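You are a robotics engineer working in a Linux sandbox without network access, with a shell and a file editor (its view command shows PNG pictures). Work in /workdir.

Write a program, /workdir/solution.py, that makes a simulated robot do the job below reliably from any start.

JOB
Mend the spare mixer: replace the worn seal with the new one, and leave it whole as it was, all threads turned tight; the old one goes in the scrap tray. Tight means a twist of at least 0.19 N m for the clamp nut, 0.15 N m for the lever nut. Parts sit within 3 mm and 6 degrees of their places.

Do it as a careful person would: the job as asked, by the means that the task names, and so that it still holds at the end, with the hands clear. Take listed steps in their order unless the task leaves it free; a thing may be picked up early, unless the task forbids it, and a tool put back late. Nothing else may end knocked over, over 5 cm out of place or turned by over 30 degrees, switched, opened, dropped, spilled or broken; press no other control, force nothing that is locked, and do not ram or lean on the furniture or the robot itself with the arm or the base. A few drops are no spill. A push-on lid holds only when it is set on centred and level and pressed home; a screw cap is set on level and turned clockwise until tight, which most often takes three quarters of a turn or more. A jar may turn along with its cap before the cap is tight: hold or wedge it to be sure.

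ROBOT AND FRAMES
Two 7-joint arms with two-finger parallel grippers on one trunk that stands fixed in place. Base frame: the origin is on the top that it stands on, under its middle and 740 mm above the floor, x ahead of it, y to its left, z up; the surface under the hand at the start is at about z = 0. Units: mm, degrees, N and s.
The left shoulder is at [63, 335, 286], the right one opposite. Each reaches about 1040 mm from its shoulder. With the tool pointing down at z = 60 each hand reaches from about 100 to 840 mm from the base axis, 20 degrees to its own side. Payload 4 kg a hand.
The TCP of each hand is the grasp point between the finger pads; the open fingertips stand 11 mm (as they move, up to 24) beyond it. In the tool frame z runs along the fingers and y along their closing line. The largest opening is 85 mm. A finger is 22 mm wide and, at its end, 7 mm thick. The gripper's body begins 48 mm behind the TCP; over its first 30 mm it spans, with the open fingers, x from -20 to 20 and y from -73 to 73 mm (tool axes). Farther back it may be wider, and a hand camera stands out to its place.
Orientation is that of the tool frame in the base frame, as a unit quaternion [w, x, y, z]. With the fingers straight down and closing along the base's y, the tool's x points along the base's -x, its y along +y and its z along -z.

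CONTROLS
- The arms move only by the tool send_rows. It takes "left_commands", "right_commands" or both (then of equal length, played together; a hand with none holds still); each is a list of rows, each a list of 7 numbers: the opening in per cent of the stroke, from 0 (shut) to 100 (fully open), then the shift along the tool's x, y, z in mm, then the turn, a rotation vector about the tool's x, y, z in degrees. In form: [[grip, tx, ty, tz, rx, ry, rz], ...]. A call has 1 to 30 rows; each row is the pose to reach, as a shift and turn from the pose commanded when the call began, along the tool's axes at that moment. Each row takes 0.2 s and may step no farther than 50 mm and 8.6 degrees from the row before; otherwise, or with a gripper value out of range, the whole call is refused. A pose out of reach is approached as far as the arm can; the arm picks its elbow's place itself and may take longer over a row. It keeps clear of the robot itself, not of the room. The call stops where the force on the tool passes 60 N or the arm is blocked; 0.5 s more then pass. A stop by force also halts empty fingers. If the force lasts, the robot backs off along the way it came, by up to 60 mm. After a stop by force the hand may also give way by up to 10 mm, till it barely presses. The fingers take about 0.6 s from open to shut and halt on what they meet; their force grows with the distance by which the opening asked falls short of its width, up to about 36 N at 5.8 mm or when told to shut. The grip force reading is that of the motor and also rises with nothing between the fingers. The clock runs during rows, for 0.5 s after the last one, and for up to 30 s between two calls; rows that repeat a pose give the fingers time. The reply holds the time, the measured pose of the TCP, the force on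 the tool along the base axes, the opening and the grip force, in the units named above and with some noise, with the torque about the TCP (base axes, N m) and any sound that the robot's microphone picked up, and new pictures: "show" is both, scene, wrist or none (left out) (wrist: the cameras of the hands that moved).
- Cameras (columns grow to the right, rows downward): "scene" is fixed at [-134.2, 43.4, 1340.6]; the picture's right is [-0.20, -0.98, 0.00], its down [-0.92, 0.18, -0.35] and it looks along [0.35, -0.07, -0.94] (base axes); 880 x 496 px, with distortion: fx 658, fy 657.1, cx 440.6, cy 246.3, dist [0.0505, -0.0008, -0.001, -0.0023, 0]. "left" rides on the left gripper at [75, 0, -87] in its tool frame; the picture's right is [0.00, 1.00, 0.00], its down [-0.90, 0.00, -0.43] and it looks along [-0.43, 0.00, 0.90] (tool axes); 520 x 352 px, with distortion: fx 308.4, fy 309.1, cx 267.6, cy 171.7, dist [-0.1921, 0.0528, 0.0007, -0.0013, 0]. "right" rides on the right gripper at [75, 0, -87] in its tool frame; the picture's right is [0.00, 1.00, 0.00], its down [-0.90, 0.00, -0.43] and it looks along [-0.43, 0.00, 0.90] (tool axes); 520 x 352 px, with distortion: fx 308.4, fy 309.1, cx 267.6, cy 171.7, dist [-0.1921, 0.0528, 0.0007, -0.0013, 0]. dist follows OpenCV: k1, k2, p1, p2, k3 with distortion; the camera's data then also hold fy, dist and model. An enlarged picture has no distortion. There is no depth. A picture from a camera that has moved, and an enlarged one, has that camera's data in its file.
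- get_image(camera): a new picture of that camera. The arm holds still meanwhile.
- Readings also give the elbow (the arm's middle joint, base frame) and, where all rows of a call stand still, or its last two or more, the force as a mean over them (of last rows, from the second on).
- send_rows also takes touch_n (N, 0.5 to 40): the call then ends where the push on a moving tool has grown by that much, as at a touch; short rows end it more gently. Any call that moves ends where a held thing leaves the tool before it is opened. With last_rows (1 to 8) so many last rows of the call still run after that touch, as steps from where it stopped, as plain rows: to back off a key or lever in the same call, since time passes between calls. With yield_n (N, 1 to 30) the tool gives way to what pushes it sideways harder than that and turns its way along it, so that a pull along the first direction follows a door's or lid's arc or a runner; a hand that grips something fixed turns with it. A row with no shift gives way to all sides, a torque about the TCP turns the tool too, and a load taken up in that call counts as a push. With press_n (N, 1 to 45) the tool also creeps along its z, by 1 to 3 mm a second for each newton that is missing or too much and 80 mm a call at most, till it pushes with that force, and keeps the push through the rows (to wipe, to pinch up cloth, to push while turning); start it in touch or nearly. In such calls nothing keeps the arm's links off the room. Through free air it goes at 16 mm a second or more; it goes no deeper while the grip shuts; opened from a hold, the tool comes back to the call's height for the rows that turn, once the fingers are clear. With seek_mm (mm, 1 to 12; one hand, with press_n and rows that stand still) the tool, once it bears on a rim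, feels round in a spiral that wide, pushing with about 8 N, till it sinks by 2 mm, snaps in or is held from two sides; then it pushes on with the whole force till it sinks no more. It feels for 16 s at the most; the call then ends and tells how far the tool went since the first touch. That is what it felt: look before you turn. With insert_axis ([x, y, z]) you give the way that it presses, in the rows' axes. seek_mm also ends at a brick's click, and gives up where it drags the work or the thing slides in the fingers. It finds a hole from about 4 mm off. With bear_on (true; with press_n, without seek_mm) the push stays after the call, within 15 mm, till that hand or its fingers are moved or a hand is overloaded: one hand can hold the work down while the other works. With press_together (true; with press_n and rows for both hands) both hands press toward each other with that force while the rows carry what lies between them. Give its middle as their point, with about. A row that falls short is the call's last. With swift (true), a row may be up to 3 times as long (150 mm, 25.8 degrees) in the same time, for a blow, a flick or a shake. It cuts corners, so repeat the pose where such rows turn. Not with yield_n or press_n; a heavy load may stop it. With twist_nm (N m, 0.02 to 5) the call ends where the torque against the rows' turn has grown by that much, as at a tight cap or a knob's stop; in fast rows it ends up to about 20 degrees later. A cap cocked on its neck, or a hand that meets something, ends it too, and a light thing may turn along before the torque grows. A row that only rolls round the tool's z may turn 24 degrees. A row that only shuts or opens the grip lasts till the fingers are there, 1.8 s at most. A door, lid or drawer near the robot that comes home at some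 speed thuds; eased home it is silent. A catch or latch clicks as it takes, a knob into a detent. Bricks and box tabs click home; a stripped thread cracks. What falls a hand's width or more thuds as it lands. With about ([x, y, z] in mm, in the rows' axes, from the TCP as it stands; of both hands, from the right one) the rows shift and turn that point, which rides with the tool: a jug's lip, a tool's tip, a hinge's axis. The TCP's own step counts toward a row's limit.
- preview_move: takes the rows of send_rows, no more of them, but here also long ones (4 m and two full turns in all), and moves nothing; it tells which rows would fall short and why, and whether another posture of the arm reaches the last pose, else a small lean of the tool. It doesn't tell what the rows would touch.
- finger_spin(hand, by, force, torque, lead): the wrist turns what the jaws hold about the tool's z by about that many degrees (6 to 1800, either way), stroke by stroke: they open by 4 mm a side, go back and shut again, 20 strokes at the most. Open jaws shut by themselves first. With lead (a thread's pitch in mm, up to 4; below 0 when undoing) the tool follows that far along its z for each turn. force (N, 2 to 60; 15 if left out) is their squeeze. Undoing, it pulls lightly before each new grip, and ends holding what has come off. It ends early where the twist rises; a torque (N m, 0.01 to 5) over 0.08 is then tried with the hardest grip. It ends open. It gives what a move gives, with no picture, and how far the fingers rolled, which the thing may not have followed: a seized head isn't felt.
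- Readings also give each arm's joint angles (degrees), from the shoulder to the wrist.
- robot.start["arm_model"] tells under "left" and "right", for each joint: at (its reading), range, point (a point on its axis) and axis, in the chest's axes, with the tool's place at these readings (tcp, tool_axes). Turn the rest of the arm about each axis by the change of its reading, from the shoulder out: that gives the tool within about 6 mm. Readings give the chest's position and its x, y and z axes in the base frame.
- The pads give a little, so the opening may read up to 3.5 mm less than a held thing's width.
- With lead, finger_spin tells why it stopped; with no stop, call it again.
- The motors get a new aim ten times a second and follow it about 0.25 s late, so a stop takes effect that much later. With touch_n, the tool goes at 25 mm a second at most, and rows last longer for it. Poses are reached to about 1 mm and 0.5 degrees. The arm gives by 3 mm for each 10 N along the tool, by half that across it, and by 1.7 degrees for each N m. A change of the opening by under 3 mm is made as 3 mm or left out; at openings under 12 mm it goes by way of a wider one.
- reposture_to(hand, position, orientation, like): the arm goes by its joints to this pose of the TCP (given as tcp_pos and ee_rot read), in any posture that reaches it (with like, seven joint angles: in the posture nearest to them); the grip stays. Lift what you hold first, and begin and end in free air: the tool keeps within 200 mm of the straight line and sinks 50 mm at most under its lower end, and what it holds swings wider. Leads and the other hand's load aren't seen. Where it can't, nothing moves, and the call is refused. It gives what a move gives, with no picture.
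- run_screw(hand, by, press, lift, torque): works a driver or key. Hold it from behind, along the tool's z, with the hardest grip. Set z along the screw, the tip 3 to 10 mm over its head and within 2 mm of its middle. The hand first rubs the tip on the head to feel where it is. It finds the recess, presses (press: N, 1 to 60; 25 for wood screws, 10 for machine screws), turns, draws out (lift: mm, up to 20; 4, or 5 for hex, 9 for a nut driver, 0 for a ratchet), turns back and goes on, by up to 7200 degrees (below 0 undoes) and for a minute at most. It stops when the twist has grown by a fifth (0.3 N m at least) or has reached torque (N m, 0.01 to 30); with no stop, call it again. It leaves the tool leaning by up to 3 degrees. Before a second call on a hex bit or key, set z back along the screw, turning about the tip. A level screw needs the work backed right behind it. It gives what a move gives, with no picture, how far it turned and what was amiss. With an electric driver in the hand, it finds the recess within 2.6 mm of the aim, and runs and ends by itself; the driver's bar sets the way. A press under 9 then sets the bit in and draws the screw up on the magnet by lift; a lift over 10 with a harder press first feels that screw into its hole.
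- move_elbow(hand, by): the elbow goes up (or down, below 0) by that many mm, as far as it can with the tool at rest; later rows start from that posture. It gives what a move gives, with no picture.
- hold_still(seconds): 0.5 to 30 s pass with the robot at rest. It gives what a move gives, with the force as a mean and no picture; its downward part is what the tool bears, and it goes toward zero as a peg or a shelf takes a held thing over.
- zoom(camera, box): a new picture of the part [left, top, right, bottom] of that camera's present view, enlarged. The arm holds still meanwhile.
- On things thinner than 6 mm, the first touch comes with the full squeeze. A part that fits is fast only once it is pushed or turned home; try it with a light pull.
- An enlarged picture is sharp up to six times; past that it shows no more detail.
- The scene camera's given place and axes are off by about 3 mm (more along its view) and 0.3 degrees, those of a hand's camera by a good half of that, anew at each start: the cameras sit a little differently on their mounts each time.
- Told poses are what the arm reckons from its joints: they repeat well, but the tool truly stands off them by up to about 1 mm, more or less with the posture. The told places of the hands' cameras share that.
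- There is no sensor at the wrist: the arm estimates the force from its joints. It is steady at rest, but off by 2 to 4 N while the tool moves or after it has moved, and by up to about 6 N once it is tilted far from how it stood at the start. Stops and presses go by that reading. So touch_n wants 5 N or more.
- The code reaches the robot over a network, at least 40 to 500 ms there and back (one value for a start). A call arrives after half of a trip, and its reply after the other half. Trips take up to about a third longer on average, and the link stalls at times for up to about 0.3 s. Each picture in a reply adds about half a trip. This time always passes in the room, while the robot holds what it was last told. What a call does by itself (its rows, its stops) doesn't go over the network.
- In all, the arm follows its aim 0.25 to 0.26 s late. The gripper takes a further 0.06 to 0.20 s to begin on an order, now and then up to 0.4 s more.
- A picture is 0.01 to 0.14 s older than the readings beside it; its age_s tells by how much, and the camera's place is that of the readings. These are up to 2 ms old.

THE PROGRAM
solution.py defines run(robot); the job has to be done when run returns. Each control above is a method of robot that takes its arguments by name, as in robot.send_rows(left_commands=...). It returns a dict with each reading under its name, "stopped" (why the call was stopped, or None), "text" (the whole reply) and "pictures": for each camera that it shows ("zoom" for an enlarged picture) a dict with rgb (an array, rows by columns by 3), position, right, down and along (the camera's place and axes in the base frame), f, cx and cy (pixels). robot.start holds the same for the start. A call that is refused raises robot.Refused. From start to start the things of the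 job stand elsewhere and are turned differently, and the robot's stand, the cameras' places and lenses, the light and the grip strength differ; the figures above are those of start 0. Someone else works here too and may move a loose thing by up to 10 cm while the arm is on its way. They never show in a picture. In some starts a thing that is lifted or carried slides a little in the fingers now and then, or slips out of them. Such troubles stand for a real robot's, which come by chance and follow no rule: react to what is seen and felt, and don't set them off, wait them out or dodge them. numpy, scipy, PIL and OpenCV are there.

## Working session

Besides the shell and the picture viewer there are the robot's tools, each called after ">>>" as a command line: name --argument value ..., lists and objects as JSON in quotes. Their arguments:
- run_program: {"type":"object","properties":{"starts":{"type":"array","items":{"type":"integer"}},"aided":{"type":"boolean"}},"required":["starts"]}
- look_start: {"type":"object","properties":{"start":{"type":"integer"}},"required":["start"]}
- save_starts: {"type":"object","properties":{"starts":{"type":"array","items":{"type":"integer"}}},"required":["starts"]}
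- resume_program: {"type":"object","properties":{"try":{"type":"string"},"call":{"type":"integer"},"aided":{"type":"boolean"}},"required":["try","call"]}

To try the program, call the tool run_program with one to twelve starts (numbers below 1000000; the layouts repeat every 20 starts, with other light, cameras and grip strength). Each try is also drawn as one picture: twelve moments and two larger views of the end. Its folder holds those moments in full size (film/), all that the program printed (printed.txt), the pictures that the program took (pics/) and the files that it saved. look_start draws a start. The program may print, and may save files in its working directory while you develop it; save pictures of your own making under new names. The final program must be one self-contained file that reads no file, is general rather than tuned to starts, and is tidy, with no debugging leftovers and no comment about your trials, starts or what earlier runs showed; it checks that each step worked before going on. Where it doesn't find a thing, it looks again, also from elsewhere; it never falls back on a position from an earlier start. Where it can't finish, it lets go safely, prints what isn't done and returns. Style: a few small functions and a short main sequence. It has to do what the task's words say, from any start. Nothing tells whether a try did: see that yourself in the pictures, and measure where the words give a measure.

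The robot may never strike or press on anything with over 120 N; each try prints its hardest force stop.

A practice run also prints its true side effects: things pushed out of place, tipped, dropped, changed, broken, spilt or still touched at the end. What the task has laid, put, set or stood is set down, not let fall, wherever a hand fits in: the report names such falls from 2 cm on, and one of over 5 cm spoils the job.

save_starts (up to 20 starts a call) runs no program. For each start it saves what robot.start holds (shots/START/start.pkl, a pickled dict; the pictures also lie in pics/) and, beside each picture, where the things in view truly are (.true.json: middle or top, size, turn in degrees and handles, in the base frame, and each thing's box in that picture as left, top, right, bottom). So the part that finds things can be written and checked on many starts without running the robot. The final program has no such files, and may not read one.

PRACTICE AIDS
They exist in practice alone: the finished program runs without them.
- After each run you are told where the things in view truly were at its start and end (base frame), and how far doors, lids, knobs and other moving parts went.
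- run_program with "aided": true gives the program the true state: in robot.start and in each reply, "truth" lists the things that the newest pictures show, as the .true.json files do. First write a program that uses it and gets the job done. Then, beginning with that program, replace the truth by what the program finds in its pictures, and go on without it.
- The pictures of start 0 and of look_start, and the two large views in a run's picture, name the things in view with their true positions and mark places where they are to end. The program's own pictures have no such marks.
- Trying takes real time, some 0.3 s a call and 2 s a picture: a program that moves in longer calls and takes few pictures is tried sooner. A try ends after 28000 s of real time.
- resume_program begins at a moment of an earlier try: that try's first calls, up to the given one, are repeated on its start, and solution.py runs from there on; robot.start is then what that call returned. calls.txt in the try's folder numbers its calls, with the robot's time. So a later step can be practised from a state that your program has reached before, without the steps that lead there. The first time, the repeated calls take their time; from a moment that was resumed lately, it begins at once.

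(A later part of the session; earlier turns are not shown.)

```bash
cd /workdir && ls && cat mk.sh && wc -l core.py solution.py && diff core.py dev/core_035.py && echo same
```

```text
core.py
dev
mk.sh
mont.py
pics
runs
shots
solution.py
start0
sum.sh
tab.py
#!/bin/sh
# mk.sh [final | RUNDIR "STEP" [extra.py]]
cd /workdir
if [ "$1" = final ]; then cp core.py solution.py; else cat core.py dev/hook.py > solution.py; fi
if [ -n "$2" ]; then f=$(ls runs/$1/state/*" $2.pkl" | head -1); echo "resume from: $f"; echo "_RESUME = '$(base64 -w0 "$f")'" >> solution.py; fi
if [ -n "$3" ]; then cat $3 >> solution.py; fi
python3 -c "import ast;ast.parse(open('solution.py').read())"
  1209 core.py
  1352 solution.py
  2561 total
same
```

```bash
cd /workdir && sed -n 1,420p core.py
```

```text
"""Mends the mixer tap: strips it down to the worn seal, scraps that, fits the new one and rebuilds the tap.

Units are mm, degrees and N, in the base frame. A pose is (x, y, z of the foot, yaw, lean about x, lean about y).
A hand's heading is the direction in which its camera stands out.
"""
import copy
from contextlib import suppress
from dataclasses import dataclass, replace

import cv2
import numpy as np
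from scipy.spatial.distance import cdist
from scipy.spatial.transform import Rotation

RNG = np.random.default_rng(0)
FLIP = np.diag([1.0, -1.0, -1.0])  # between the tool's axes and the hand's, whose z points up
UP = np.array([0.0, 0.0, 1.0])
OPEN = 85
LEANS = (-54, 35)  # between these the hand swings to stand a fallen part up
TABLE = np.stack(np.meshgrid(np.arange(0, 800, 5.0), np.arange(-500, 700, 5.0), [0.0], indexing="ij"), -1)[:, :, 0]


class Trouble(Exception):
    """A step did not work, and may be tried anew."""


class Lost(Exception):
    """A thing cannot be found from anywhere."""


# ---------------------------------------------------------------- geometry

def wrap(angle, period=360):
    return (angle + period / 2) % period - period / 2


def unit(angle):
    return np.array([np.cos(np.radians(angle)), np.sin(np.radians(angle)), 0.0])


def bearing(vector):
    return np.degrees(np.arctan2(vector[1], vector[0]))


def apart(a, b):
    return np.hypot(a[0] - b[0], a[1] - b[1])


def turn(vector):
    return Rotation.from_rotvec(vector, degrees=True).as_matrix()


def axes_of(poses):
    return Rotation.from_euler("zxy", poses[..., 3:], degrees=True).as_matrix()


def fingertips(width):
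    """How far the fingertips stand beyond the TCP at an opening."""
    return 57.15 * np.sqrt(1 - (width / 114.3 - 0.089) ** 2) - 32.6


# ---------------------------------------------------------------- the parts
# An outline holds points on a part's edges, the way each edge runs, the side from which it can be seen,
# and, for the contour of a round wall, the wall's radius along its axis.

def ring(radius, z, x=0, y=0, side=0, face=0):
    out = np.array([unit(a) for a in np.linspace(0, 360, int(18 + 2.5 * radius), endpoint=False)])
    return np.array([radius * out + [x, y, z], 0.2 * np.cross(out, UP), side * out + face * UP, 0 * out])


def line(a, b, count, side=(0, 0, 0), radius=0):
    run = np.subtract(b, a)
    points, way = a + np.outer((np.arange(count) + 0.5) / count, run), run / np.linalg.norm(run)
    return np.array(np.broadcast_arrays(points, 0.2 * way, side, radius * way))


def join(*pieces):
    return np.concatenate(pieces, axis=1)


def polygon(sides, across, z, count):
    corners = [across / 2 / np.cos(np.pi / sides) * unit(90 + (k + 0.5) * 360 / sides) + z * UP
               for k in range(sides + 1)]
    return join(*(line(a, b, count) for a, b in zip(corners, corners[1:])))


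def wall(radius, low, high):
    return join(*(line(low * UP, high * UP, int(6 + 0.6 * (high - low)), radius=r) for r in (radius, -radius)))


def drum(radius, low, high):
    return join(wall(radius, low, high), ring(radius, low, side=1, face=-1), ring(radius, high, side=1, face=1))


def hex_bar(across, low, high):
    """The half of a hexagonal bar that shows when it lies on a flat."""
    corners = [across / 3 ** 0.5 * unit(a) for a in (90, 150, 210, 270)]
    return join(*(line(a + low * UP, a + high * UP, 24) for a in corners),
                *(line(a + z * UP, b + z * UP, 10) for a, b in zip(corners, corners[1:]) for z in (low, high)))


def handle(root, tip):
    """The two long edges of the lever's handle, at these heights."""
    return join(*(line((24, y, root), (80, y, tip), 20) for y in (-9.5, 9.5)))


def is_blue(r, g, b):
    return (b > 1.15 * r + 5) & (b > g)


def is_red(r, g, b):
    return (r > 2.2 * g) & (r > 2.2 * b) & (r > 40)


def is_pale(r, g, b):
    return g > 85


def is_dark(r, g, b):
    return (r < 105) & (g < 90) & ~is_blue(r, g, b)


@dataclass(eq=False)
class Part:
    name: str
    outline: np.ndarray
    width: float
    height: float
    tips: float = 0      # height of the fingertips over its foot when it is gripped
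    seat: float = 0      # height of its foot on the mixer
    period: float = 0    # the turn after which it looks the same; 0 for a round part
    flats: float = 0     # the turn between two ways to grip it; 0 for any way
    pitch: float = 0
    turns: float = 0
    tight: float = 0     # the twist, in N m, to which a nut is turned
    tint: object = None  # a test for the colour of its middle
    other: tuple = ()    # another grip: its shift along the yaw, its turn, its width and the fingertips' height
    fallen: bool = False
    pivot: tuple = ()    # of a fallen part: the height of the point to hold it by, before and after a quarter turn
    slant: float = 0     # of a flat part on its edge: how far to slant it so that it tips over when it is let go

    @property
    def grip(self):
        """Height of the TCP over its foot when it is gripped."""
        return self.tips + fingertips(self.width)

    @property
    def rest(self):
        """Height of its foot when it is set on the mixer and not yet screwed down."""
        return self.seat + self.pitch * self.turns


SEAL = join(ring(17.2, 7), ring(17.2, 0, side=1), ring(4, 7, x=8), ring(4, 7, x=-8),
            ring(2.6, 7, y=10.9), ring(2.6, 7, y=-10.9))
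STEM = Part("stem", join(polygon(4, 8.6, 72, 8), *(edge for a in (45, 135, 225, 315) for edge in (
    line(6.2 * unit(a) + 55 * UP, 6.2 * unit(a) + 71 * UP, 8, unit(a)),
    line(6.3 * unit(a) + 54 * UP, 6.3 * unit(a + 90) + 54 * UP, 8, unit(a + 45))))), 9, 55, period=90)
LEVER_NUT = Part("lever nut", join(ring(11.9, 14.2), ring(11.9, 14.2), ring(12, 0.7, side=1)),
                 25, 15, tips=1.5, seat=167, pitch=1, turns=6.1, tight=0.22, tint=is_pale)
LEVER = Part("lever", join(ring(21, 19, side=-1), ring(21, 19, side=-1), ring(21, -0.5, side=1),
                           polygon(4, 9.4, 20, 10), handle(17, 26)),
             42, 20, tips=3, seat=147, period=360, flats=360, other=(50, 0, 19, 12))
COVER = Part("cover", join(ring(27.3, 70), ring(11.7, 70), ring(27.5, 0, side=1)), 55, 70, tips=40, seat=76)
CLAMP_NUT = Part("clamp nut", join(polygon(6, 43.2, 63.5, 12), ring(11.2, 63.5), ring(22, 0.3, side=1)),
                 44, 64, tips=36, seat=78.5, period=60, flats=60, pitch=1.5, turns=3, tight=0.3)
RING = Part("thrust ring", join(ring(17.85, 8), ring(11.3, 8), ring(17.85, 0, side=1)), 36, 8, tips=2.5, seat=129)
CARTRIDGE = Part("cartridge", join(ring(17.5, 0, side=1), ring(17.5, 8.3, side=1), ring(17.5, 34.4),
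                                   ring(16.6, 35.9, side=1), ring(10.4, 35.8, side=1), ring(10.4, 51.6, side=-1),
                                   ring(9, 53.8, side=1), STEM.outline), 35, 83, tips=15, seat=93, period=90)
WORN_SEAL = Part("worn seal", SEAL, 35, 7, tips=1, seat=86, period=180)
NEW_SEAL = Part("new seal", SEAL, 35, 7, tips=1, seat=86, period=180, tint=is_blue)
BOSS = Part("seal's seat", join(ring(17.8, 10), ring(25.9, 0.3), ring(3.5, 10, x=8), ring(3.5, 10, x=-8)),
            52, 25, seat=76, period=180)
TRAY = Part("scrap tray", join(*(line((-52, y, 26), (52, y, 26), 24) for y in (-47, 47)),
                               *(line((x, -35, 26), (x, 35, 26), 18) for x in (-64.5, 64.5))),
            130, 4, period=180, tint=is_red)
MIXER_TOP = Part("mixer", join(ring(11.9, 14.2), ring(11.9, 14.2), ring(21, -1, side=-1), ring(27.3, -21, side=1)),
                 55, 15, seat=167)
STAND_TOP, TRAY_FLOOR, TALLEST = 18, 4, 83


def lying(part, outline, hold, width=None, roll=0, **more):
    """A part on its side, its top end pointing along its yaw, placed by the point at `hold` from its foot."""
    radius = part.width / 2
    outline = outline @ turn(roll * UP) @ turn([0, -90, 0])
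    outline[0] += [-hold, 0, radius]
    return Part(part.name, outline, width or part.width, part.width, tips=11 - radius / 5, period=360, flats=180,
                fallen=True, pivot=(radius, hold), **more)


def inverted(part, outline, hold, **more):
    """A part that stands on its head, with its outline as it then is."""
    radius = part.width / 2
    return Part(part.name, outline, part.width, part.height, tips=hold + 11 - 1.2 * radius, period=part.period,
                flats=min(part.flats, 180), fallen=True, pivot=(hold, radius), **more)


def on_edge(part, tint, *more):
    """A flat part that stands upright or leans back from its yaw, placed by a point clear of what it leans on."""
    outline = join(drum(part.width / 2 - 0.15, 0, part.height), *more)
    outline[0] -= part.height / 2 * UP
    for lean, clear in ((90, 0), (72, 7), (54, 7)):
        middle = unit(lean)[:2] @ [part.height, part.width] / 2
        leaning = outline @ turn([0, -lean, 0])
        leaning[0] += [-clear, 0, middle]
        yield Part(part.name, leaning, part.width, 2 * middle, tips=middle - 4, period=360, flats=180, tint=tint,
                   fallen=True, slant=30)


LEVER_ON_SIDE = [lying(LEVER, join(drum(21, 0, 19.5), handle(14, 23), handle(19, 28)), 10, roll=r) for r in (82, -82)]
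FALLEN = {
    LEVER_NUT: [lying(LEVER_NUT, drum(12.3, 0.3, 14.7), 12.5, other=(-5, 90, 15, 8)),
                inverted(LEVER_NUT, join(drum(12, 0.7, 14.5), ring(3, 15)), 12.5, tint=is_dark)],
    LEVER: [*LEVER_ON_SIDE,
            inverted(LEVER, join(drum(21, 1, 21), polygon(4, 9.4, 21, 10), handle(9, 5),
                                 line((88, -8, 5), (88, 8, 5), 48)), 17, other=(50, 0, 19, 2))],
    COVER: [lying(COVER, drum(27.5, 0, 70), 42, other=(-7, 90, 70, 30)),
            inverted(COVER, join(drum(27.4, 0, 70), ring(25.5, 70), ring(11.7, 3, side=-1)), 42)],
    CLAMP_NUT: [lying(CLAMP_NUT, join(wall(22, 0, 18), ring(22, 0, side=1, face=-1), hex_bar(43, 18, 63.5)), 38, 48,
                      other=(-6, 90, 64, 29)),
                inverted(CLAMP_NUT, join(ring(22, 64), ring(20.2, 64), ring(11.2, 7, side=-1), polygon(6, 44, 46, 6)),
                         38)],
    RING: [*on_edge(RING, is_dark, ring(11.3, 8, face=1))],
    CARTRIDGE: [lying(CARTRIDGE, join(drum(17.5, 0, 35), ring(17.5, 8.3, side=1), drum(10.4, 36, 53), wall(5, 54, 72)),
                      24, other=(-6, 90, 36, 29))],
    WORN_SEAL: [*on_edge(WORN_SEAL, is_dark)],
    NEW_SEAL: [*on_edge(NEW_SEAL, is_blue)],
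}


def grips(shape, pose):
    """A part and its pose as they are, and told for its other grip, which only serves to bring it into the open."""
    yield shape, pose
    if shape.other:
        along, angle, width, tips = shape.other
        outline = shape.outline.copy()
        outline[0, :, 0] -= along
        outline = outline @ turn(angle * UP)
        yield (replace(shape, outline=outline, width=width, tips=tips, flats=180, fallen=True, pivot=()),
               pose + [*(along * axes_of(pose)[:, 0]), angle, 0, 0])


def squashed(seal, yaw, share):
    """A seal as it looks between the fingers."""
    across = unit(90 - yaw)
    return replace(seal, outline=seal.outline @ (np.eye(3) + (share - 1) * np.outer(across, across)))


def stroke(part):
    """How far the wrist turns a nut with one grip."""
    return 0 if not part.pitch else 180 if part.flats else 240


# ---------------------------------------------------------------- seeing

class View:
    """A picture with its camera, and for each direction a map of the distance to the next edge that runs that way."""
    WAYS, TRIALS = 12, 150000

    def __init__(self, picture, mount):
        self.rgb = picture["rgb"]
        self.gain = 128 / max(np.median(self.rgb[..., 1]), 20)
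        self.lens = (picture["f"], picture.get("fy", picture["f"]), picture["cx"], picture["cy"],
                     picture.get("dist", [0] * 5))
        self.axes = np.array([picture["right"], picture["down"], picture["along"]], float).T
        self.eye = np.array(picture["position"], float) + mount
        soft = cv2.GaussianBlur(np.log(self.rgb.astype(np.float32) + 70), (0, 0), 0.9) * 1000
        gx, gy = cv2.Sobel(soft, -1, 1, 0), cv2.Sobel(soft, -1, 0, 1)
        channel = np.hypot(gx, gy).argmax(2)[..., None]
        gx, gy = (np.take_along_axis(g, channel, 2)[..., 0] for g in (gx, gy))
        self.slope = np.hypot(gx, gy)
        low = max(45, 2.5 * np.median(self.slope))
        edges = cv2.Canny(gx.astype(np.int16), gy.astype(np.int16), low, 1.5 * low, L2gradient=True)
        _, label, stats, _ = cv2.connectedComponentsWithStats(edges)
        edges = (edges > 0) & (stats[label, cv2.CC_STAT_AREA] >= 12)
        way = np.degrees(np.arctan2(gx, -gy))
        sorts = (edges & (abs(wrap(way - 180 * k / self.WAYS, 180)) < 16) for k in range(self.WAYS))
        self.gaps = np.stack([cv2.distanceTransform(np.uint8(~sort), cv2.DIST_L2, 5) for sort in sorts])

    def within(self, origin, axes):
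        """The same view, told in another frame."""
        other = copy.copy(self)
        other.eye, other.axes = (self.eye - origin) @ axes, axes.T @ self.axes
        return other

    def pixels(self, points):
        fx, fy, cx, cy, (k1, k2, p1, p2, k3) = self.lens
        seen = (points - self.eye) @ self.axes
        x, y = (seen[..., i] / np.maximum(seen[..., 2], 1) for i in (0, 1))
        r2 = x * x + y * y
        if k1:
            bend = 1 + r2 * (k1 + r2 * (k2 + r2 * k3))
            x, y = (x * bend + 2 * p1 * x * y + p2 * (r2 + 2 * x * x),
                    y * bend + 2 * p2 * x * y + p1 * (r2 + 2 * y * y))
        u, v = cx + fx * x, cy + fy * y
        rows, columns = self.slope.shape
        return u, v, (u > 0) & (u < columns - 1) & (v > 0) & (v < rows - 1) & (r2 < 2)

    def sample(self, image, points):
        """The image's values where the points show, and whether they show."""
        u, v, inside = self.pixels(points)
        return image[np.rint(v * inside).astype(int), np.rint(u * inside).astype(int)], inside

    def match(self, outline, poses, slack):
        """For each pose, the share of the outline that lies within about `slack` mm of an edge."""
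        points, ahead, side, bulge = outline[:, None] @ axes_of(poses).transpose(0, 2, 1)
        points += poses[:, None, :3]
        if outline[3].any():
            across = np.cross(bulge, self.eye - points)
            points += across * (np.linalg.norm(outline[3], axis=1) / (np.linalg.norm(across, axis=2) + 1e-9))[..., None]
        u, v, inside = self.pixels(points)
        u2, v2, _ = self.pixels(points + ahead)
        way = np.rint(np.arctan2(v2 - v, u2 - u) * self.WAYS / np.pi).astype(int) % self.WAYS
        gap = self.gaps[way, np.rint(v * inside).astype(int), np.rint(u * inside).astype(int)]
        facing = np.einsum("pni,pni->pn", side, self.eye - points) >= 0
        pixel = np.linalg.norm(self.eye - poses[:, :3], axis=1)[:, None] / self.lens[0]
        hit = np.exp(-0.5 * gap ** 2 / (0.8 + (slack / pixel) ** 2))
        return (hit * inside * facing).sum(1) / np.maximum(facing.sum(1), 1)

    def refine(self, outline, pose, spread, low=-np.inf, high=np.inf):
        """Closes in on the best pose nearby, with an ever tighter cloud of trial poses."""
        cloud = np.diag(np.square(spread))
        for step in range(14):
            poses = np.clip(RNG.multivariate_normal(pose, cloud, 160), low, high)
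            best = poses[np.argsort(-self.match(outline, poses, max(0.12, 0.8 * 0.7 ** step)))[:20]]
            cloud = 0.2 * cloud + 0.8 * (best - pose).T @ (best - pose) / len(best)
            pose = best.mean(0)
        return self.match(outline, pose[None], 0.25)[0], pose

    def tinted(self, part, places):
        """Whether the part would show in this picture, with its colour at or near its middle."""
        if not part.tint:
            return self.pixels(places + part.height / 2 * UP)[2]
        near = (-0.2 * part.width, 0, 0.2 * part.width)
        samples = [self.sample(self.rgb, places + [x, y, part.height]) for x in near for y in near]
        return np.any([inside & part.tint(*colour.T * self.gain) for colour, inside in samples], 0)

    def find(self, part, guess, reach, tries=3):
        """The best fits of a part within `reach` of a guessed pose, as (score, pose), the best first."""
        steps = np.array([2.5, 2.5, 3, min(10, 250 / np.abs(part.outline[0, :, :2]).max()), 5, 5])
        low, high = np.subtract(guess, reach), np.add(guess, reach)
        reach = np.minimum(reach, [np.inf, np.inf, np.inf, part.period / 2, 90, 90])
        ticks = [g + s * np.arange(-(r // s), r // s + 1) for g, r, s in zip(guess, reach, steps)]
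        places, angles = (np.stack(np.meshgrid(*three), -1).reshape(-1, 3) for three in (ticks[:3], ticks[3:]))
        places = places[self.tinted(part, places)]
        count = len(places) * len(angles)
        trials = np.arange(count) if count < self.TRIALS else RNG.integers(count, size=self.TRIALS)
        coarse = max(1, count / self.TRIALS) ** 0.2
        poses = np.c_[places[trials // len(angles)], angles[trials % len(angles)]]
        sparse = part.outline[:, ::4 if len(poses) > 3000 else 1]
        chunks = np.array_split(poses, 1 + len(poses) // 2000)
        score = np.hstack([self.match(sparse, chunk, coarse) for chunk in chunks])
        fits = []
        while len(fits) < tries and score.any():
            pose = poses[score.argmax()]
            fits.append(self.refine(part.outline, pose, np.minimum(reach, 0.6 * coarse * steps), low, high))
            score[(abs(poses - pose) < 1.5 * steps).all(1)] = 0
        fits = [fit for fit in fits if self.tinted(part, fit[1][:3])]
        return sorted(fits, key=lambda fit: -fit[0]) or [(0, np.array(guess, float))]


class Stereo(View):
    """Several views of one place, judged together."""

    def __init__(self, views):
        self.views, self.tinted = views, views[0].tinted

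    def match(self, outline, poses, slack):
        return np.mean([view.match(outline, poses, slack + 0.4) for view in self.views], 0)


def bare_table(views):
    """Places that some view shows as bare wood, and places along their borders."""
    near = (abs(TABLE[..., :2] - (230, 100)) < (130, 220)).all(2)
    hues = [np.diff(np.log(cv2.blur(view.rgb, (3, 3)) + 5.0)) for view in views]
    samples = [view.sample(hue, TABLE) for view, hue in zip(views, hues)]
    usual = np.median(np.vstack([hue[inside & near] for hue, inside in samples]), 0)
    bare = np.zeros(TABLE.shape[:2], np.uint8)
    for view, hue in zip(views, hues):
        wood = (np.linalg.norm(hue - usual, axis=2) < 0.17) & (view.slope < max(150, 5 * np.median(view.slope)))
        shown, inside = view.sample(cv2.erode(np.uint8(wood), np.ones((3, 3))), TABLE)
        bare |= shown & inside
    bare = cv2.medianBlur(bare, 3)
    border = (cv2.dilate(bare, np.ones((3, 3))) > bare) & (np.indices(bare.shape).sum(0) % 2 == 0)
    return TABLE[::2, ::2][bare[::2, ::2] > 0], TABLE[border][:, :2]


def changes(before, after, known):
    """Where two views from one place show the table differently, known discs aside. The plainest come first."""
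    old, new = (np.log(cv2.blur(view.rgb, (2, 2)) + np.float32(20)) for view in (before, after))
    new -= np.median(new - old, (0, 1))
    excess = np.maximum(new - cv2.dilate(old, np.ones((5, 5))), cv2.erode(old, np.ones((5, 5))) - new).max(2)
    contrast = np.multiply(*after.sample(cv2.blur(np.clip(excess - 0.1, 0, 0.3), (3, 3)), TABLE + 12 * UP))
    for x, y, radius, top in known:
        for z in np.linspace(0, top, 8):
            scale = (after.eye[2] - 12) / (after.eye[2] - z)
            middle = after.eye[:2] + scale * ([x, y] - after.eye[:2])
            contrast[np.linalg.norm(TABLE[..., :2] - middle, axis=2) < scale * radius + 6] = 0
    contrast = cv2.GaussianBlur(contrast, (0, 0), 2.5)
    peaks = (contrast == cv2.dilate(contrast, np.ones((13, 13)))) & (contrast > 0.01)
    return TABLE[peaks][np.argsort(-contrast[peaks])]


# ---------------------------------------------------------------- moving

class Arm:
    """Steers one hand, or the part that it holds: `to` plans a stretch of the way and `run` drives what is planned."""

    def __init__(self, robot, side):
        self.robot, self.side, self.sign = robot, side, 1 if side == "left" else -1
        self.shoulder = np.add(robot.start["arm_model"][side]["point"][1], robot.start["chest position"])
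        self.reply, self.width, self.snapped = robot.start, OPEN, False
        self.picture = robot.start["pictures"][side]
        self.start = self.measured()
        self.mount = np.zeros(3)  # how far the camera sits off its told place, in the hand's axes
        self.believe(*self.start, 0)
        self.lean().let_go()

    def reading(self, name):
        return self.reply[f"{self.side}_{name}"]
```

```bash
cd /workdir && sed -n 420,820p core.py
```

```text
        return self.reply[f"{self.side}_{name}"]

    def measured(self):
        w, x, y, z = self.reading("ee_rot")
        return np.array(self.reading("tcp_pos"), float), Rotation.from_quat([x, y, z, w]).as_matrix() @ FLIP

    def believe(self, place, axes, near):
        """Takes this as the commanded pose. The heading counts on past a full turn, from `near`."""
        self.heading = near + wrap(bearing(axes[:, 0]) - near)
        lean = Rotation.from_matrix(turn(-self.heading * UP) @ axes).as_rotvec(degrees=True)
        self.path = [(self.width, place, self.heading, lean)]

    def halt(self):
        """Drops what is planned, and keeps the lean that the hand has."""
        self.path = self.path[:1]
        self.level = self.path[0][3]

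    def let_go(self):
        self.offset, self.holding = np.zeros(3), False

    def hold(self, offset):
        """From now on places are those of a point of the held part, given in the hand's axes."""
        self.offset, self.holding = np.array(offset, float), True

    def lean(self, about_x=0, about_y=0):
        """Sets the lean that the hand takes on over the next stretch."""
        self.level = np.array([about_x, about_y, 0.0])
        return self

    @property
    def place(self):
        place, axes = self.measured()
        return place + axes @ self.offset

    def easy(self, place):
        """The heading that leaves the wrist in the middle of its range."""
        return bearing(place[:2] - self.shoulder[:2])

    def nearest(self, xy, z):
        """The place next to a given one that the arm reaches at this height."""
        out, limit = xy[:2] - self.shoulder[:2], np.sqrt(720 ** 2 - (z + 310 - self.shoulder[2]) ** 2)
        return self.shoulder[:2] + out * min(1, limit / np.linalg.norm(out))

    def detour(self, xy):
        """The place halfway to another, moved out where that keeps the elbow from swinging over the shoulder."""
        ends = np.array([self.place[:2], xy[:2]]) - self.shoulder[:2]
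        reach = min(360, *np.linalg.norm(ends, axis=1))
        return self.shoulder[:2] + ends.mean(0) * max(1, reach / np.linalg.norm(ends.mean(0)))

    def can_swing(self, places, heading):
        """Whether the wrist stays at a fair distance from the shoulder while the hand swings at these places."""
        wrists = [places + 330 * turn(lean * unit(heading + 90)) @ UP for lean in (0, *LEANS)]
        return (abs(np.linalg.norm(wrists - self.shoulder, axis=2) - 510) < 175).all(0)

    def to(self, xy=None, z=None, heading=None, width=None, pace=35, roll=23):
        _, place, heading0, lean0 = self.path[-1]
        start = place + turn(heading0 * UP) @ turn(lean0) @ self.offset
        goal = np.array([*(start if xy is None else xy)[:2], start[2] if z is None else z])
        swing = 0 if heading is None else heading - heading0
        self.width = self.width if width is None else min(width, OPEN)
        if self.level.any() or np.linalg.norm(goal - start) > 0.015 * abs(swing):
            roll = min(roll, 7.4)  # only a pure roll may be fast
        count = int(np.ceil(max(1, np.linalg.norm(goal - start) / pace, abs(swing) / roll,
                                np.linalg.norm(self.level - lean0) / 4)))
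        for share in np.arange(1, count + 1) / count:
            way, lean = heading0 + share * swing, lean0 + share * (self.level - lean0)
            place = start + share * (goal - start) - turn(way * UP) @ turn(lean) @ self.offset
            self.path.append((self.width, place, way, lean))
        return self

    def send(self, rows, **how):
        """Sends rows and tells why they stopped."""
        self.reply = self.robot.send_rows(**{f"{self.side}_commands": rows}, show="none", **how)
        self.snapped |= "snap" in self.reply["text"].partition("heard:")[2].partition("\n")[0]
        if self.holding and "held thing" in (self.reply["stopped"] or ""):
            self.believe(*self.measured(), self.easy(self.place))
            self.let_go()
            raise Trouble("it slipped out of the fingers")
        return self.reply["stopped"]

    def run(self, **limits):
        """Drives the planned way. Tells whether a touch or a twist ended it early."""
        ahead, self.path = self.path[1:], self.path[:1]
        while ahead:
            _, origin, heading0, lean0 = self.path[0]
            tool = turn(heading0 * UP) @ turn(lean0) @ FLIP
            rolling = np.abs(np.diff([heading0] + [step[2] for step in ahead[:30]])).max() > 7.5
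            rows = []
            while ahead and len(rows) < 30 and (rolling or abs(ahead[0][2] - heading0) < 175):
                width, place, heading, lean = ahead.pop(0)
                spin = Rotation.from_matrix(tool.T @ turn(heading * UP) @ turn(lean) @ FLIP).as_rotvec(degrees=True)
                spin = (heading0 - heading) * UP if rolling else spin
                rows.append([float(v) for v in (100 * width / OPEN, *((place - origin) @ tool), *spin)])
            stopped = self.send(rows, **limits)
            if stopped or np.linalg.norm(self.measured()[0] - place) > 15:
                self.believe(*self.measured(), self.easy(place))
                if not (stopped and limits):
                    raise Trouble(f"the {self.side} arm did not get there: {stopped or 'it fell short'}")
                return True
            axes = tool @ turn(spin) @ FLIP
            far = np.linalg.norm(place - origin) > 10 or abs(heading - heading0) > 30
            if far and not limits and (self.width or self.holding):  # in free air, mend the drift of the summed steps
                seen, seen_axes = self.measured()
                place, axes = (place + seen) / 2, Rotation.from_matrix([axes, seen_axes]).mean().as_matrix()
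            self.believe(place, axes, heading)
        return False

    def lower(self, xy, z, force=7):
        """Feels its way down to a height, or to what bears it before that. Gives the height that it has reached."""
        for _ in range(6):
            before = self.place[2]
            if not self.to(xy, z, pace=5).run(touch_n=force) or before - self.place[2] < 1.5:
                break
        return self.place[2]

    def seek(self, reach):
        """Feels round for the hole under the held part and pushes the part in."""
        self.send([[0] * 7] * 8, press_n=10, seek_mm=reach)
        self.believe(*self.measured(), self.heading)

    def rise(self, z):
        """Goes straight up to a height, and only then rights the empty hand."""
        if self.place[2] < z - 3:
            self.to(z=z, pace=20)
        return self if self.holding else self.unlean()

    def unlean(self):
        if self.level.any():
            self.lean().to().run()
        return self

    @property
    def tangled(self):
        """Whether the elbow has swung over the shoulder or the wrist is bent the other way."""
        joints = self.reading("joint angles")
        return joints[1] < 0 or joints[5] < 10

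    def straighten(self, place):
        """Goes by the joints to a place in free air, elbow up and wrist in the middle of its range."""
        if self.place[2] < 297:
            self.to(self.nearest(self.place, 300), 300, pace=20).run()
        heading = self.easy(np.array(place))
        x, y, z, w = Rotation.from_matrix(turn(heading * UP) @ FLIP).as_quat()
        try:
            self.reply = self.robot.reposture_to(
                hand=self.side, position=[float(v) for v in place], orientation=[float(v) for v in (w, x, y, z)],
                like=[float(-self.sign * heading), 30, 0, 90, 0, 60, 0])
            self.believe(*self.measured(), heading)
        except self.robot.Refused:
            self.to(self.detour(place), place[2]).to(place, heading=heading).run()
        if not self.holding:
            self.lean()

    def look(self, point=None, half=45):
        """A picture from the hand's camera: all of it, or enlarged to `half` mm about a point."""
        place, axes = self.measured()
        if point is None:
            return View(self.robot.get_image(camera=self.side)["pictures"][self.side], axes @ self.mount)
        told = self.picture
        sight = self.start[0] + self.start[1] @ axes.T @ (point - place) - told["position"]
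        x, y, depth = (sight @ told[name] for name in ("right", "down", "along"))
        rows, columns = told["rgb"].shape[:2]
        size = np.clip(half * told["f"] / depth, 30, rows / 2) * np.array([columns / rows, 1])
        middle = np.clip(np.array([x, y]) * told["f"] / depth + [told["cx"], told["cy"]], size, [columns, rows] - size)
        box = [int(v) for v in (*(middle - size), *(middle + size))]
        return View(self.robot.zoom(camera=self.side, box=box)["pictures"]["zoom"], axes @ self.mount)


def hand_round(part):
    """Discs (x, y, radius, bottom) for the open hand round a part."""
    jaw = part.width / 2 + 8
    discs = [(0, side * y, radius, part.grip + z) for side in (1, -1)
             for y, radius, z in ((jaw + 3, 11, -fingertips(part.width)), (jaw + 18, 18, 15), (55, 22, 48))]
    return discs + [(0, 0, 45, part.grip + 48), (75, 0, 32, part.grip + 62)]


def footprint(part):
    """Discs (distance along its yaw, radius) for an upright part."""
    return [(0, part.width / 2 + 3)] + [(d, 12) for d in (30, 45, 60, 80) if part is LEVER]


def gaps(discs, places, heading, obstacles):
    """The gap between the obstacles (x, y, radius, top) and a hand made of discs, at each of the places."""
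    least = np.full(len(places), np.inf)
    for x, y, radius, bottom in discs:
        centres = places + x * unit(heading) + y * unit(heading + 90)
        gap = cdist(centres[:, :2], obstacles[:, :2]) - obstacles[:, 2] - radius
        gap[obstacles[:, 3] + 5 < centres[:, 2:] + bottom] = np.inf
        least = np.minimum(least, gap.min(1))
    return least


def worth(gap):
    """How good a gap is: more is better up to a point, and none at all is much worse."""
    return np.minimum(gap, 22) + 4 * np.minimum(gap - 3, 0)


# ---------------------------------------------------------------- the job

RESTS = {"left": (400, 450, 380), "right": (300, -620, 380)}
# Places and headings from which the left hand's camera takes in the table, and more for what it misses there.
LOOKOUTS = [(330, -130, 360, -60), (400, -50, 340, 60), (430, 100, 330, -45), (430, 300, 330, -45), None]
SPARE_LOOKOUTS = [(370, -210, 330, -60), (250, -30, 330, -60), (260, -220, 340, -70)]
# Discs (x, y, radius, bottom) for the room that the hand takes as it swings to stand a part up.
SWEEP = [(0, 0, 60, 0), (-30, 0, 72, 26), (-105, 0, 50, 45), (-165, 0, 55, 85), (-240, 0, 65, 125),
         (25, 0, 72, 45), (110, 0, 40, 14), (170, 0, 55, 190)]


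class Job:
    def __init__(self, robot):
        self.robot = robot
        self.left, self.right = Arm(robot, "left"), Arm(robot, "right")
        self.arm = self.left
        self.axes = {}     # the mixer's axis, as each arm reckons it
        self.spout = 0     # the direction of the spout and the lever
        self.stack = [BOSS, WORN_SEAL, CARTRIDGE, RING, CLAMP_NUT, COVER, LEVER, LEVER_NUT]  # what is on the mixer
        self.loose = {}    # the poses of the things on the table
        self.stand = None  # the new seal's pose on its stand
        self.fallen = []   # the parts that have fallen at some time
        self.views = {}    # the views from the lookouts at the start
        self.bare = []     # the places where the table was bare at the start
        self.clutter = []  # discs (x, y, radius, top) for all else that is on the table
        self.held_yaw = 0  # the held part's yaw against the hand's heading

    @property
    def axis(self):
        return self.axes[self.arm.side]

    @property
    def top(self):
        return max([part.seat + part.height for part in self.stack]
                   + [pose[2] + part.height for part, pose in self.loose.items()])

    @property
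    def base(self):
        """The uppermost part on the mixer that sits without play."""
        return [part for part in self.stack if part not in (RING, LEVER)][-1]

    def seat(self, part):
        return np.array([*self.axis, part.seat, self.spout, 0, 0])

    # -------- getting about

    def travel(self, xy, heading=None, over=0):
        """Goes over to a place, high enough to pass the mixer and all that lies on the table."""
        arm = self.arm
        z, width = (self.top + 15, 0) if arm.holding else (self.top + 35 + over, OPEN)
        xy = arm.nearest(np.minimum(xy[:2], [self.axis[0] + 220, np.inf]), z)  # short of the wall behind the mixer
        if arm.tangled:
            arm.straighten((*xy, 330) if 400 < apart(xy, arm.shoulder) < 600 else (*self.axis, 330))
        heading = arm.easy(xy) if heading is None else heading
        arm.rise(z)
        halfway = heading if abs(heading - arm.heading) > 60 else (heading + arm.heading) / 2
        if halfway == heading:
            arm.to(heading=heading)
        arm.to(arm.detour(xy), max(z, arm.place[2]), halfway, width).to(xy, z, heading).run()

    def use(self, arm):
        """Sends the other arm to its rest and brings this one in."""
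        if arm is not self.arm:
            self.arm.straighten(RESTS[self.arm.side])
            arm.straighten((*self.axis, 330))
            self.axes.setdefault(arm.side, self.axis)
            self.arm = arm
        if not arm.mount.any():
            self.calibrate(self.base)

    def arm_for(self, place):
        return min(self.left, self.right, key=lambda arm: max(225, abs(apart(place, arm.shoulder) - 475)))

    def obstacles(self, without=None):
        """Discs (x, y, radius, top) for all that a hand has to stay clear of."""
        tray = self.loose[TRAY]
        discs = [(0, 0, 150, 1000), (*self.axis, 30, self.top), (*self.axis, 75, 45), (*self.stand[:2], 40, 12)]
        discs += [(*(self.axis + d * unit(self.spout)[:2]), 12, 180 if LEVER in self.stack and d < 90 else 80)
                  for d in range(40, 121, 20)]
        discs += [(x, y, 5, z) for x, y, z in tray[:3] + TRAY.outline[0] @ axes_of(tray).T]
        return np.array(discs + self.footprints(TRAY, without) + self.clutter)

    def footprints(self, *without):
        """Discs for the loose parts."""
        return [(*(pose[:2] + d * unit(pose[3])[:2]), radius, pose[2] + part.height + 10)
                for part, pose in self.loose.items() if part not in without for d, radius in footprint(part)]

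    # -------- finding things

    def overlook(self, lookout):
        """The left hand's view from a lookout; without one, the scene camera's while that hand is at its rest."""
        x, y, z, heading = lookout or (*RESTS["left"], 0)
        self.left.straighten((x, y, z))
        self.left.to((x, y), z, heading, OPEN).run()
        return self.left.look() if lookout else View(self.robot.get_image(camera="scene")["pictures"]["scene"], 0)

    def survey(self):
        """Finds the mixer, the new seal, the tray and the bare table."""
        self.right.straighten(RESTS["right"])
        sought, found = {MIXER_TOP: MIXER_TOP.seat, NEW_SEAL: STAND_TOP, TRAY: 0}, {}
        for lookout in LOOKOUTS + SPARE_LOOKOUTS:
            if sought or lookout in LOOKOUTS:
                self.views[lookout] = view = self.overlook(lookout)
            for part in list(sought) if lookout else ():
                found[part] = self.spot(view, part, [350, 0, sought[part], 180, 0, 0], 350)
                if found[part] is not None:
                    del sought[part]
        if sought:
            raise Lost(f"the {next(iter(sought)).name} was not found")
        self.axes["left"] = found.pop(MIXER_TOP)[:2]
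        self.calibrate(LEVER_NUT)
        self.spout = self.inspect(LEVER, 180)[3]
        self.loose, self.stand = found, found[NEW_SEAL]
        self.bare, borders = bare_table([view for lookout, view in self.views.items() if lookout])
        known = self.obstacles()
        borders = borders[(cdist(borders, known[:, :2]) > known[:, 2] + 35).all(1)]
        self.clutter += [(x, y, -10, 280 if x > self.axis[0] + 120 else 150) for x, y in borders]

    def spot(self, view, part, guess, reach):
        """Seeks a part in a wide view and checks it in an enlarged one."""
        for score, pose in view.find(part, guess, [reach, reach, 0, 180, 0, 0], tries=8)[:3]:
            if score > 0.3 and part is not TRAY:
                score, pose = self.close_up(part, pose).find(part, pose, [5, 5, 0, 20, 0, 0])[0]
            if score > 0.45:
                return pose

    def close_up(self, part, pose):
        span = abs(part.outline[0, :, :2]).max() if part.fallen else 0
        return self.arm.look(pose[:3] + 0.7 * part.height * UP, max(32, 0.7 * part.height, 1.1 * part.width, span))

    def calibrate(self, part):
        """Looks at a part on the mixer from three sides, which gives the mixer's axis and the camera's true place."""
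        arm, guess, sides, seen = self.arm, self.axis, [], []
        self.travel(guess)
        for swing in (-110, 0, 110):
            arm.to(guess, self.top + 43).to(heading=arm.easy(guess) + swing).run()
            middle = np.array([*guess, part.seat + 0.7 * part.height])
            view = arm.look(middle, max(0.7 * part.width + 12, part.height / 2))
            score, pose = view.find(part, [*guess, part.seat, self.spout, 0, 0], [10, 10, 6, 30, 0, 0])[0]
            if score < 0.4:
                raise Trouble(f"the {part.name} is not where it seemed to be")
            sides.append(np.c_[np.eye(3, 2), -arm.measured()[1]])
            seen.append(pose[:3] - part.seat * UP)
        fit = np.linalg.lstsq(np.vstack(sides), np.hstack(seen), rcond=None)[0]
        self.axes[arm.side], arm.mount = fit[:2], arm.mount + fit[2:]

    def inspect(self, part, yaws=30):
        """The pose of a part on the mixer. Looks from other sides too, where it doesn't show."""
        arm, seat = self.arm, self.seat(part)
        for swing in (0, 50, -50):
            arm.rise(self.top + 40).to(seat, self.top + 40).to(heading=arm.easy(seat) + swing, width=OPEN).run()
            score, pose = self.close_up(part, seat).find(part, seat, [3, 3, 8, yaws, 0, 0])[0]
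            if score > 0.35:
                return pose
        if part is self.stack[-1]:
            self.stack.pop()
        raise Trouble(f"the {part.name} is not seen on the mixer")

    def locate(self, part):
        """Finds a thing on the table anew, from over its last known place or else from around that."""
        last = self.loose[part]
        for shift in [np.zeros(3)] + [70 * unit(a) for a in (0, 120, 240)]:
            heading = self.arm.easy(last)
            self.travel(last[:3] + 30 * unit(heading) + shift, heading)
            view = self.arm.look()
            for reach in (10, 130 if last[2] < 30 else 20):
                pose = self.spot(view, part, last, reach)
                if pose is not None:
                    pose[3] = last[3] + wrap(pose[3] - last[3], part.period or 360)
                    last[:] = pose
                    return last
        if part is not TRAY:
            del self.loose[part]
        raise Trouble(f"the {part.name} was not found again")

    def measure_hold(self, part):
        """Sees how the part sits in the fingers, and has the arm steer by its foot. Tells whether it was seen."""
        arm = self.arm
        guess = [0, 0, arm.offset[2], self.held_yaw, 0, 0]
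        view = arm.look(arm.place + 0.6 * part.height * UP, max(0.7 * part.width + 4, 0.55 * part.height))
        view = view.within(*arm.measured())
        soft = part.outline is SEAL
        shapes = [squashed(part, self.held_yaw, share) for share in (1, 0.97, 0.95, 0.93)] if soft else [part]
        for slide in (12, 26):
            reach = [0.7 * slide, 2.4, min(slide, part.height - 5), 10, 4.9 if soft else 0.4, slide + 3]
            fits = [(*view.find(shape, guess, reach)[0], shape) for shape in shapes]
            score, pose, shape = max(fits, key=lambda fit: fit[0])
            if score > 0.45:
                break
        if score < 0.35:
            return False
        if abs(pose[2] - guess[2]) < 2.5 and abs(pose[5]) < 2.5:  # it has not slid, so its height is known
            pose = view.find(shape, [*pose[:2], guess[2], *pose[3:5], 0], [3, 1, 0, 2, 1, 0])[0][1]
        arm.lean(*-pose[4:]).hold(pose[:3])
        self.held_yaw = view.find(STEM, pose, [2, 2, 0, 15, 0, 0])[0][1][3] if part is CARTRIDGE else pose[3]
        return True

    # -------- handling

    def close_on(self, part, foot, yaw):
        arm = self.arm
        arm.to(width=0).run()
        if abs(arm.reading("opening") - part.width + 1) > max(3.5, 0.11 * part.width):
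            raise Trouble(f"the fingers did not get the {part.name}")
```

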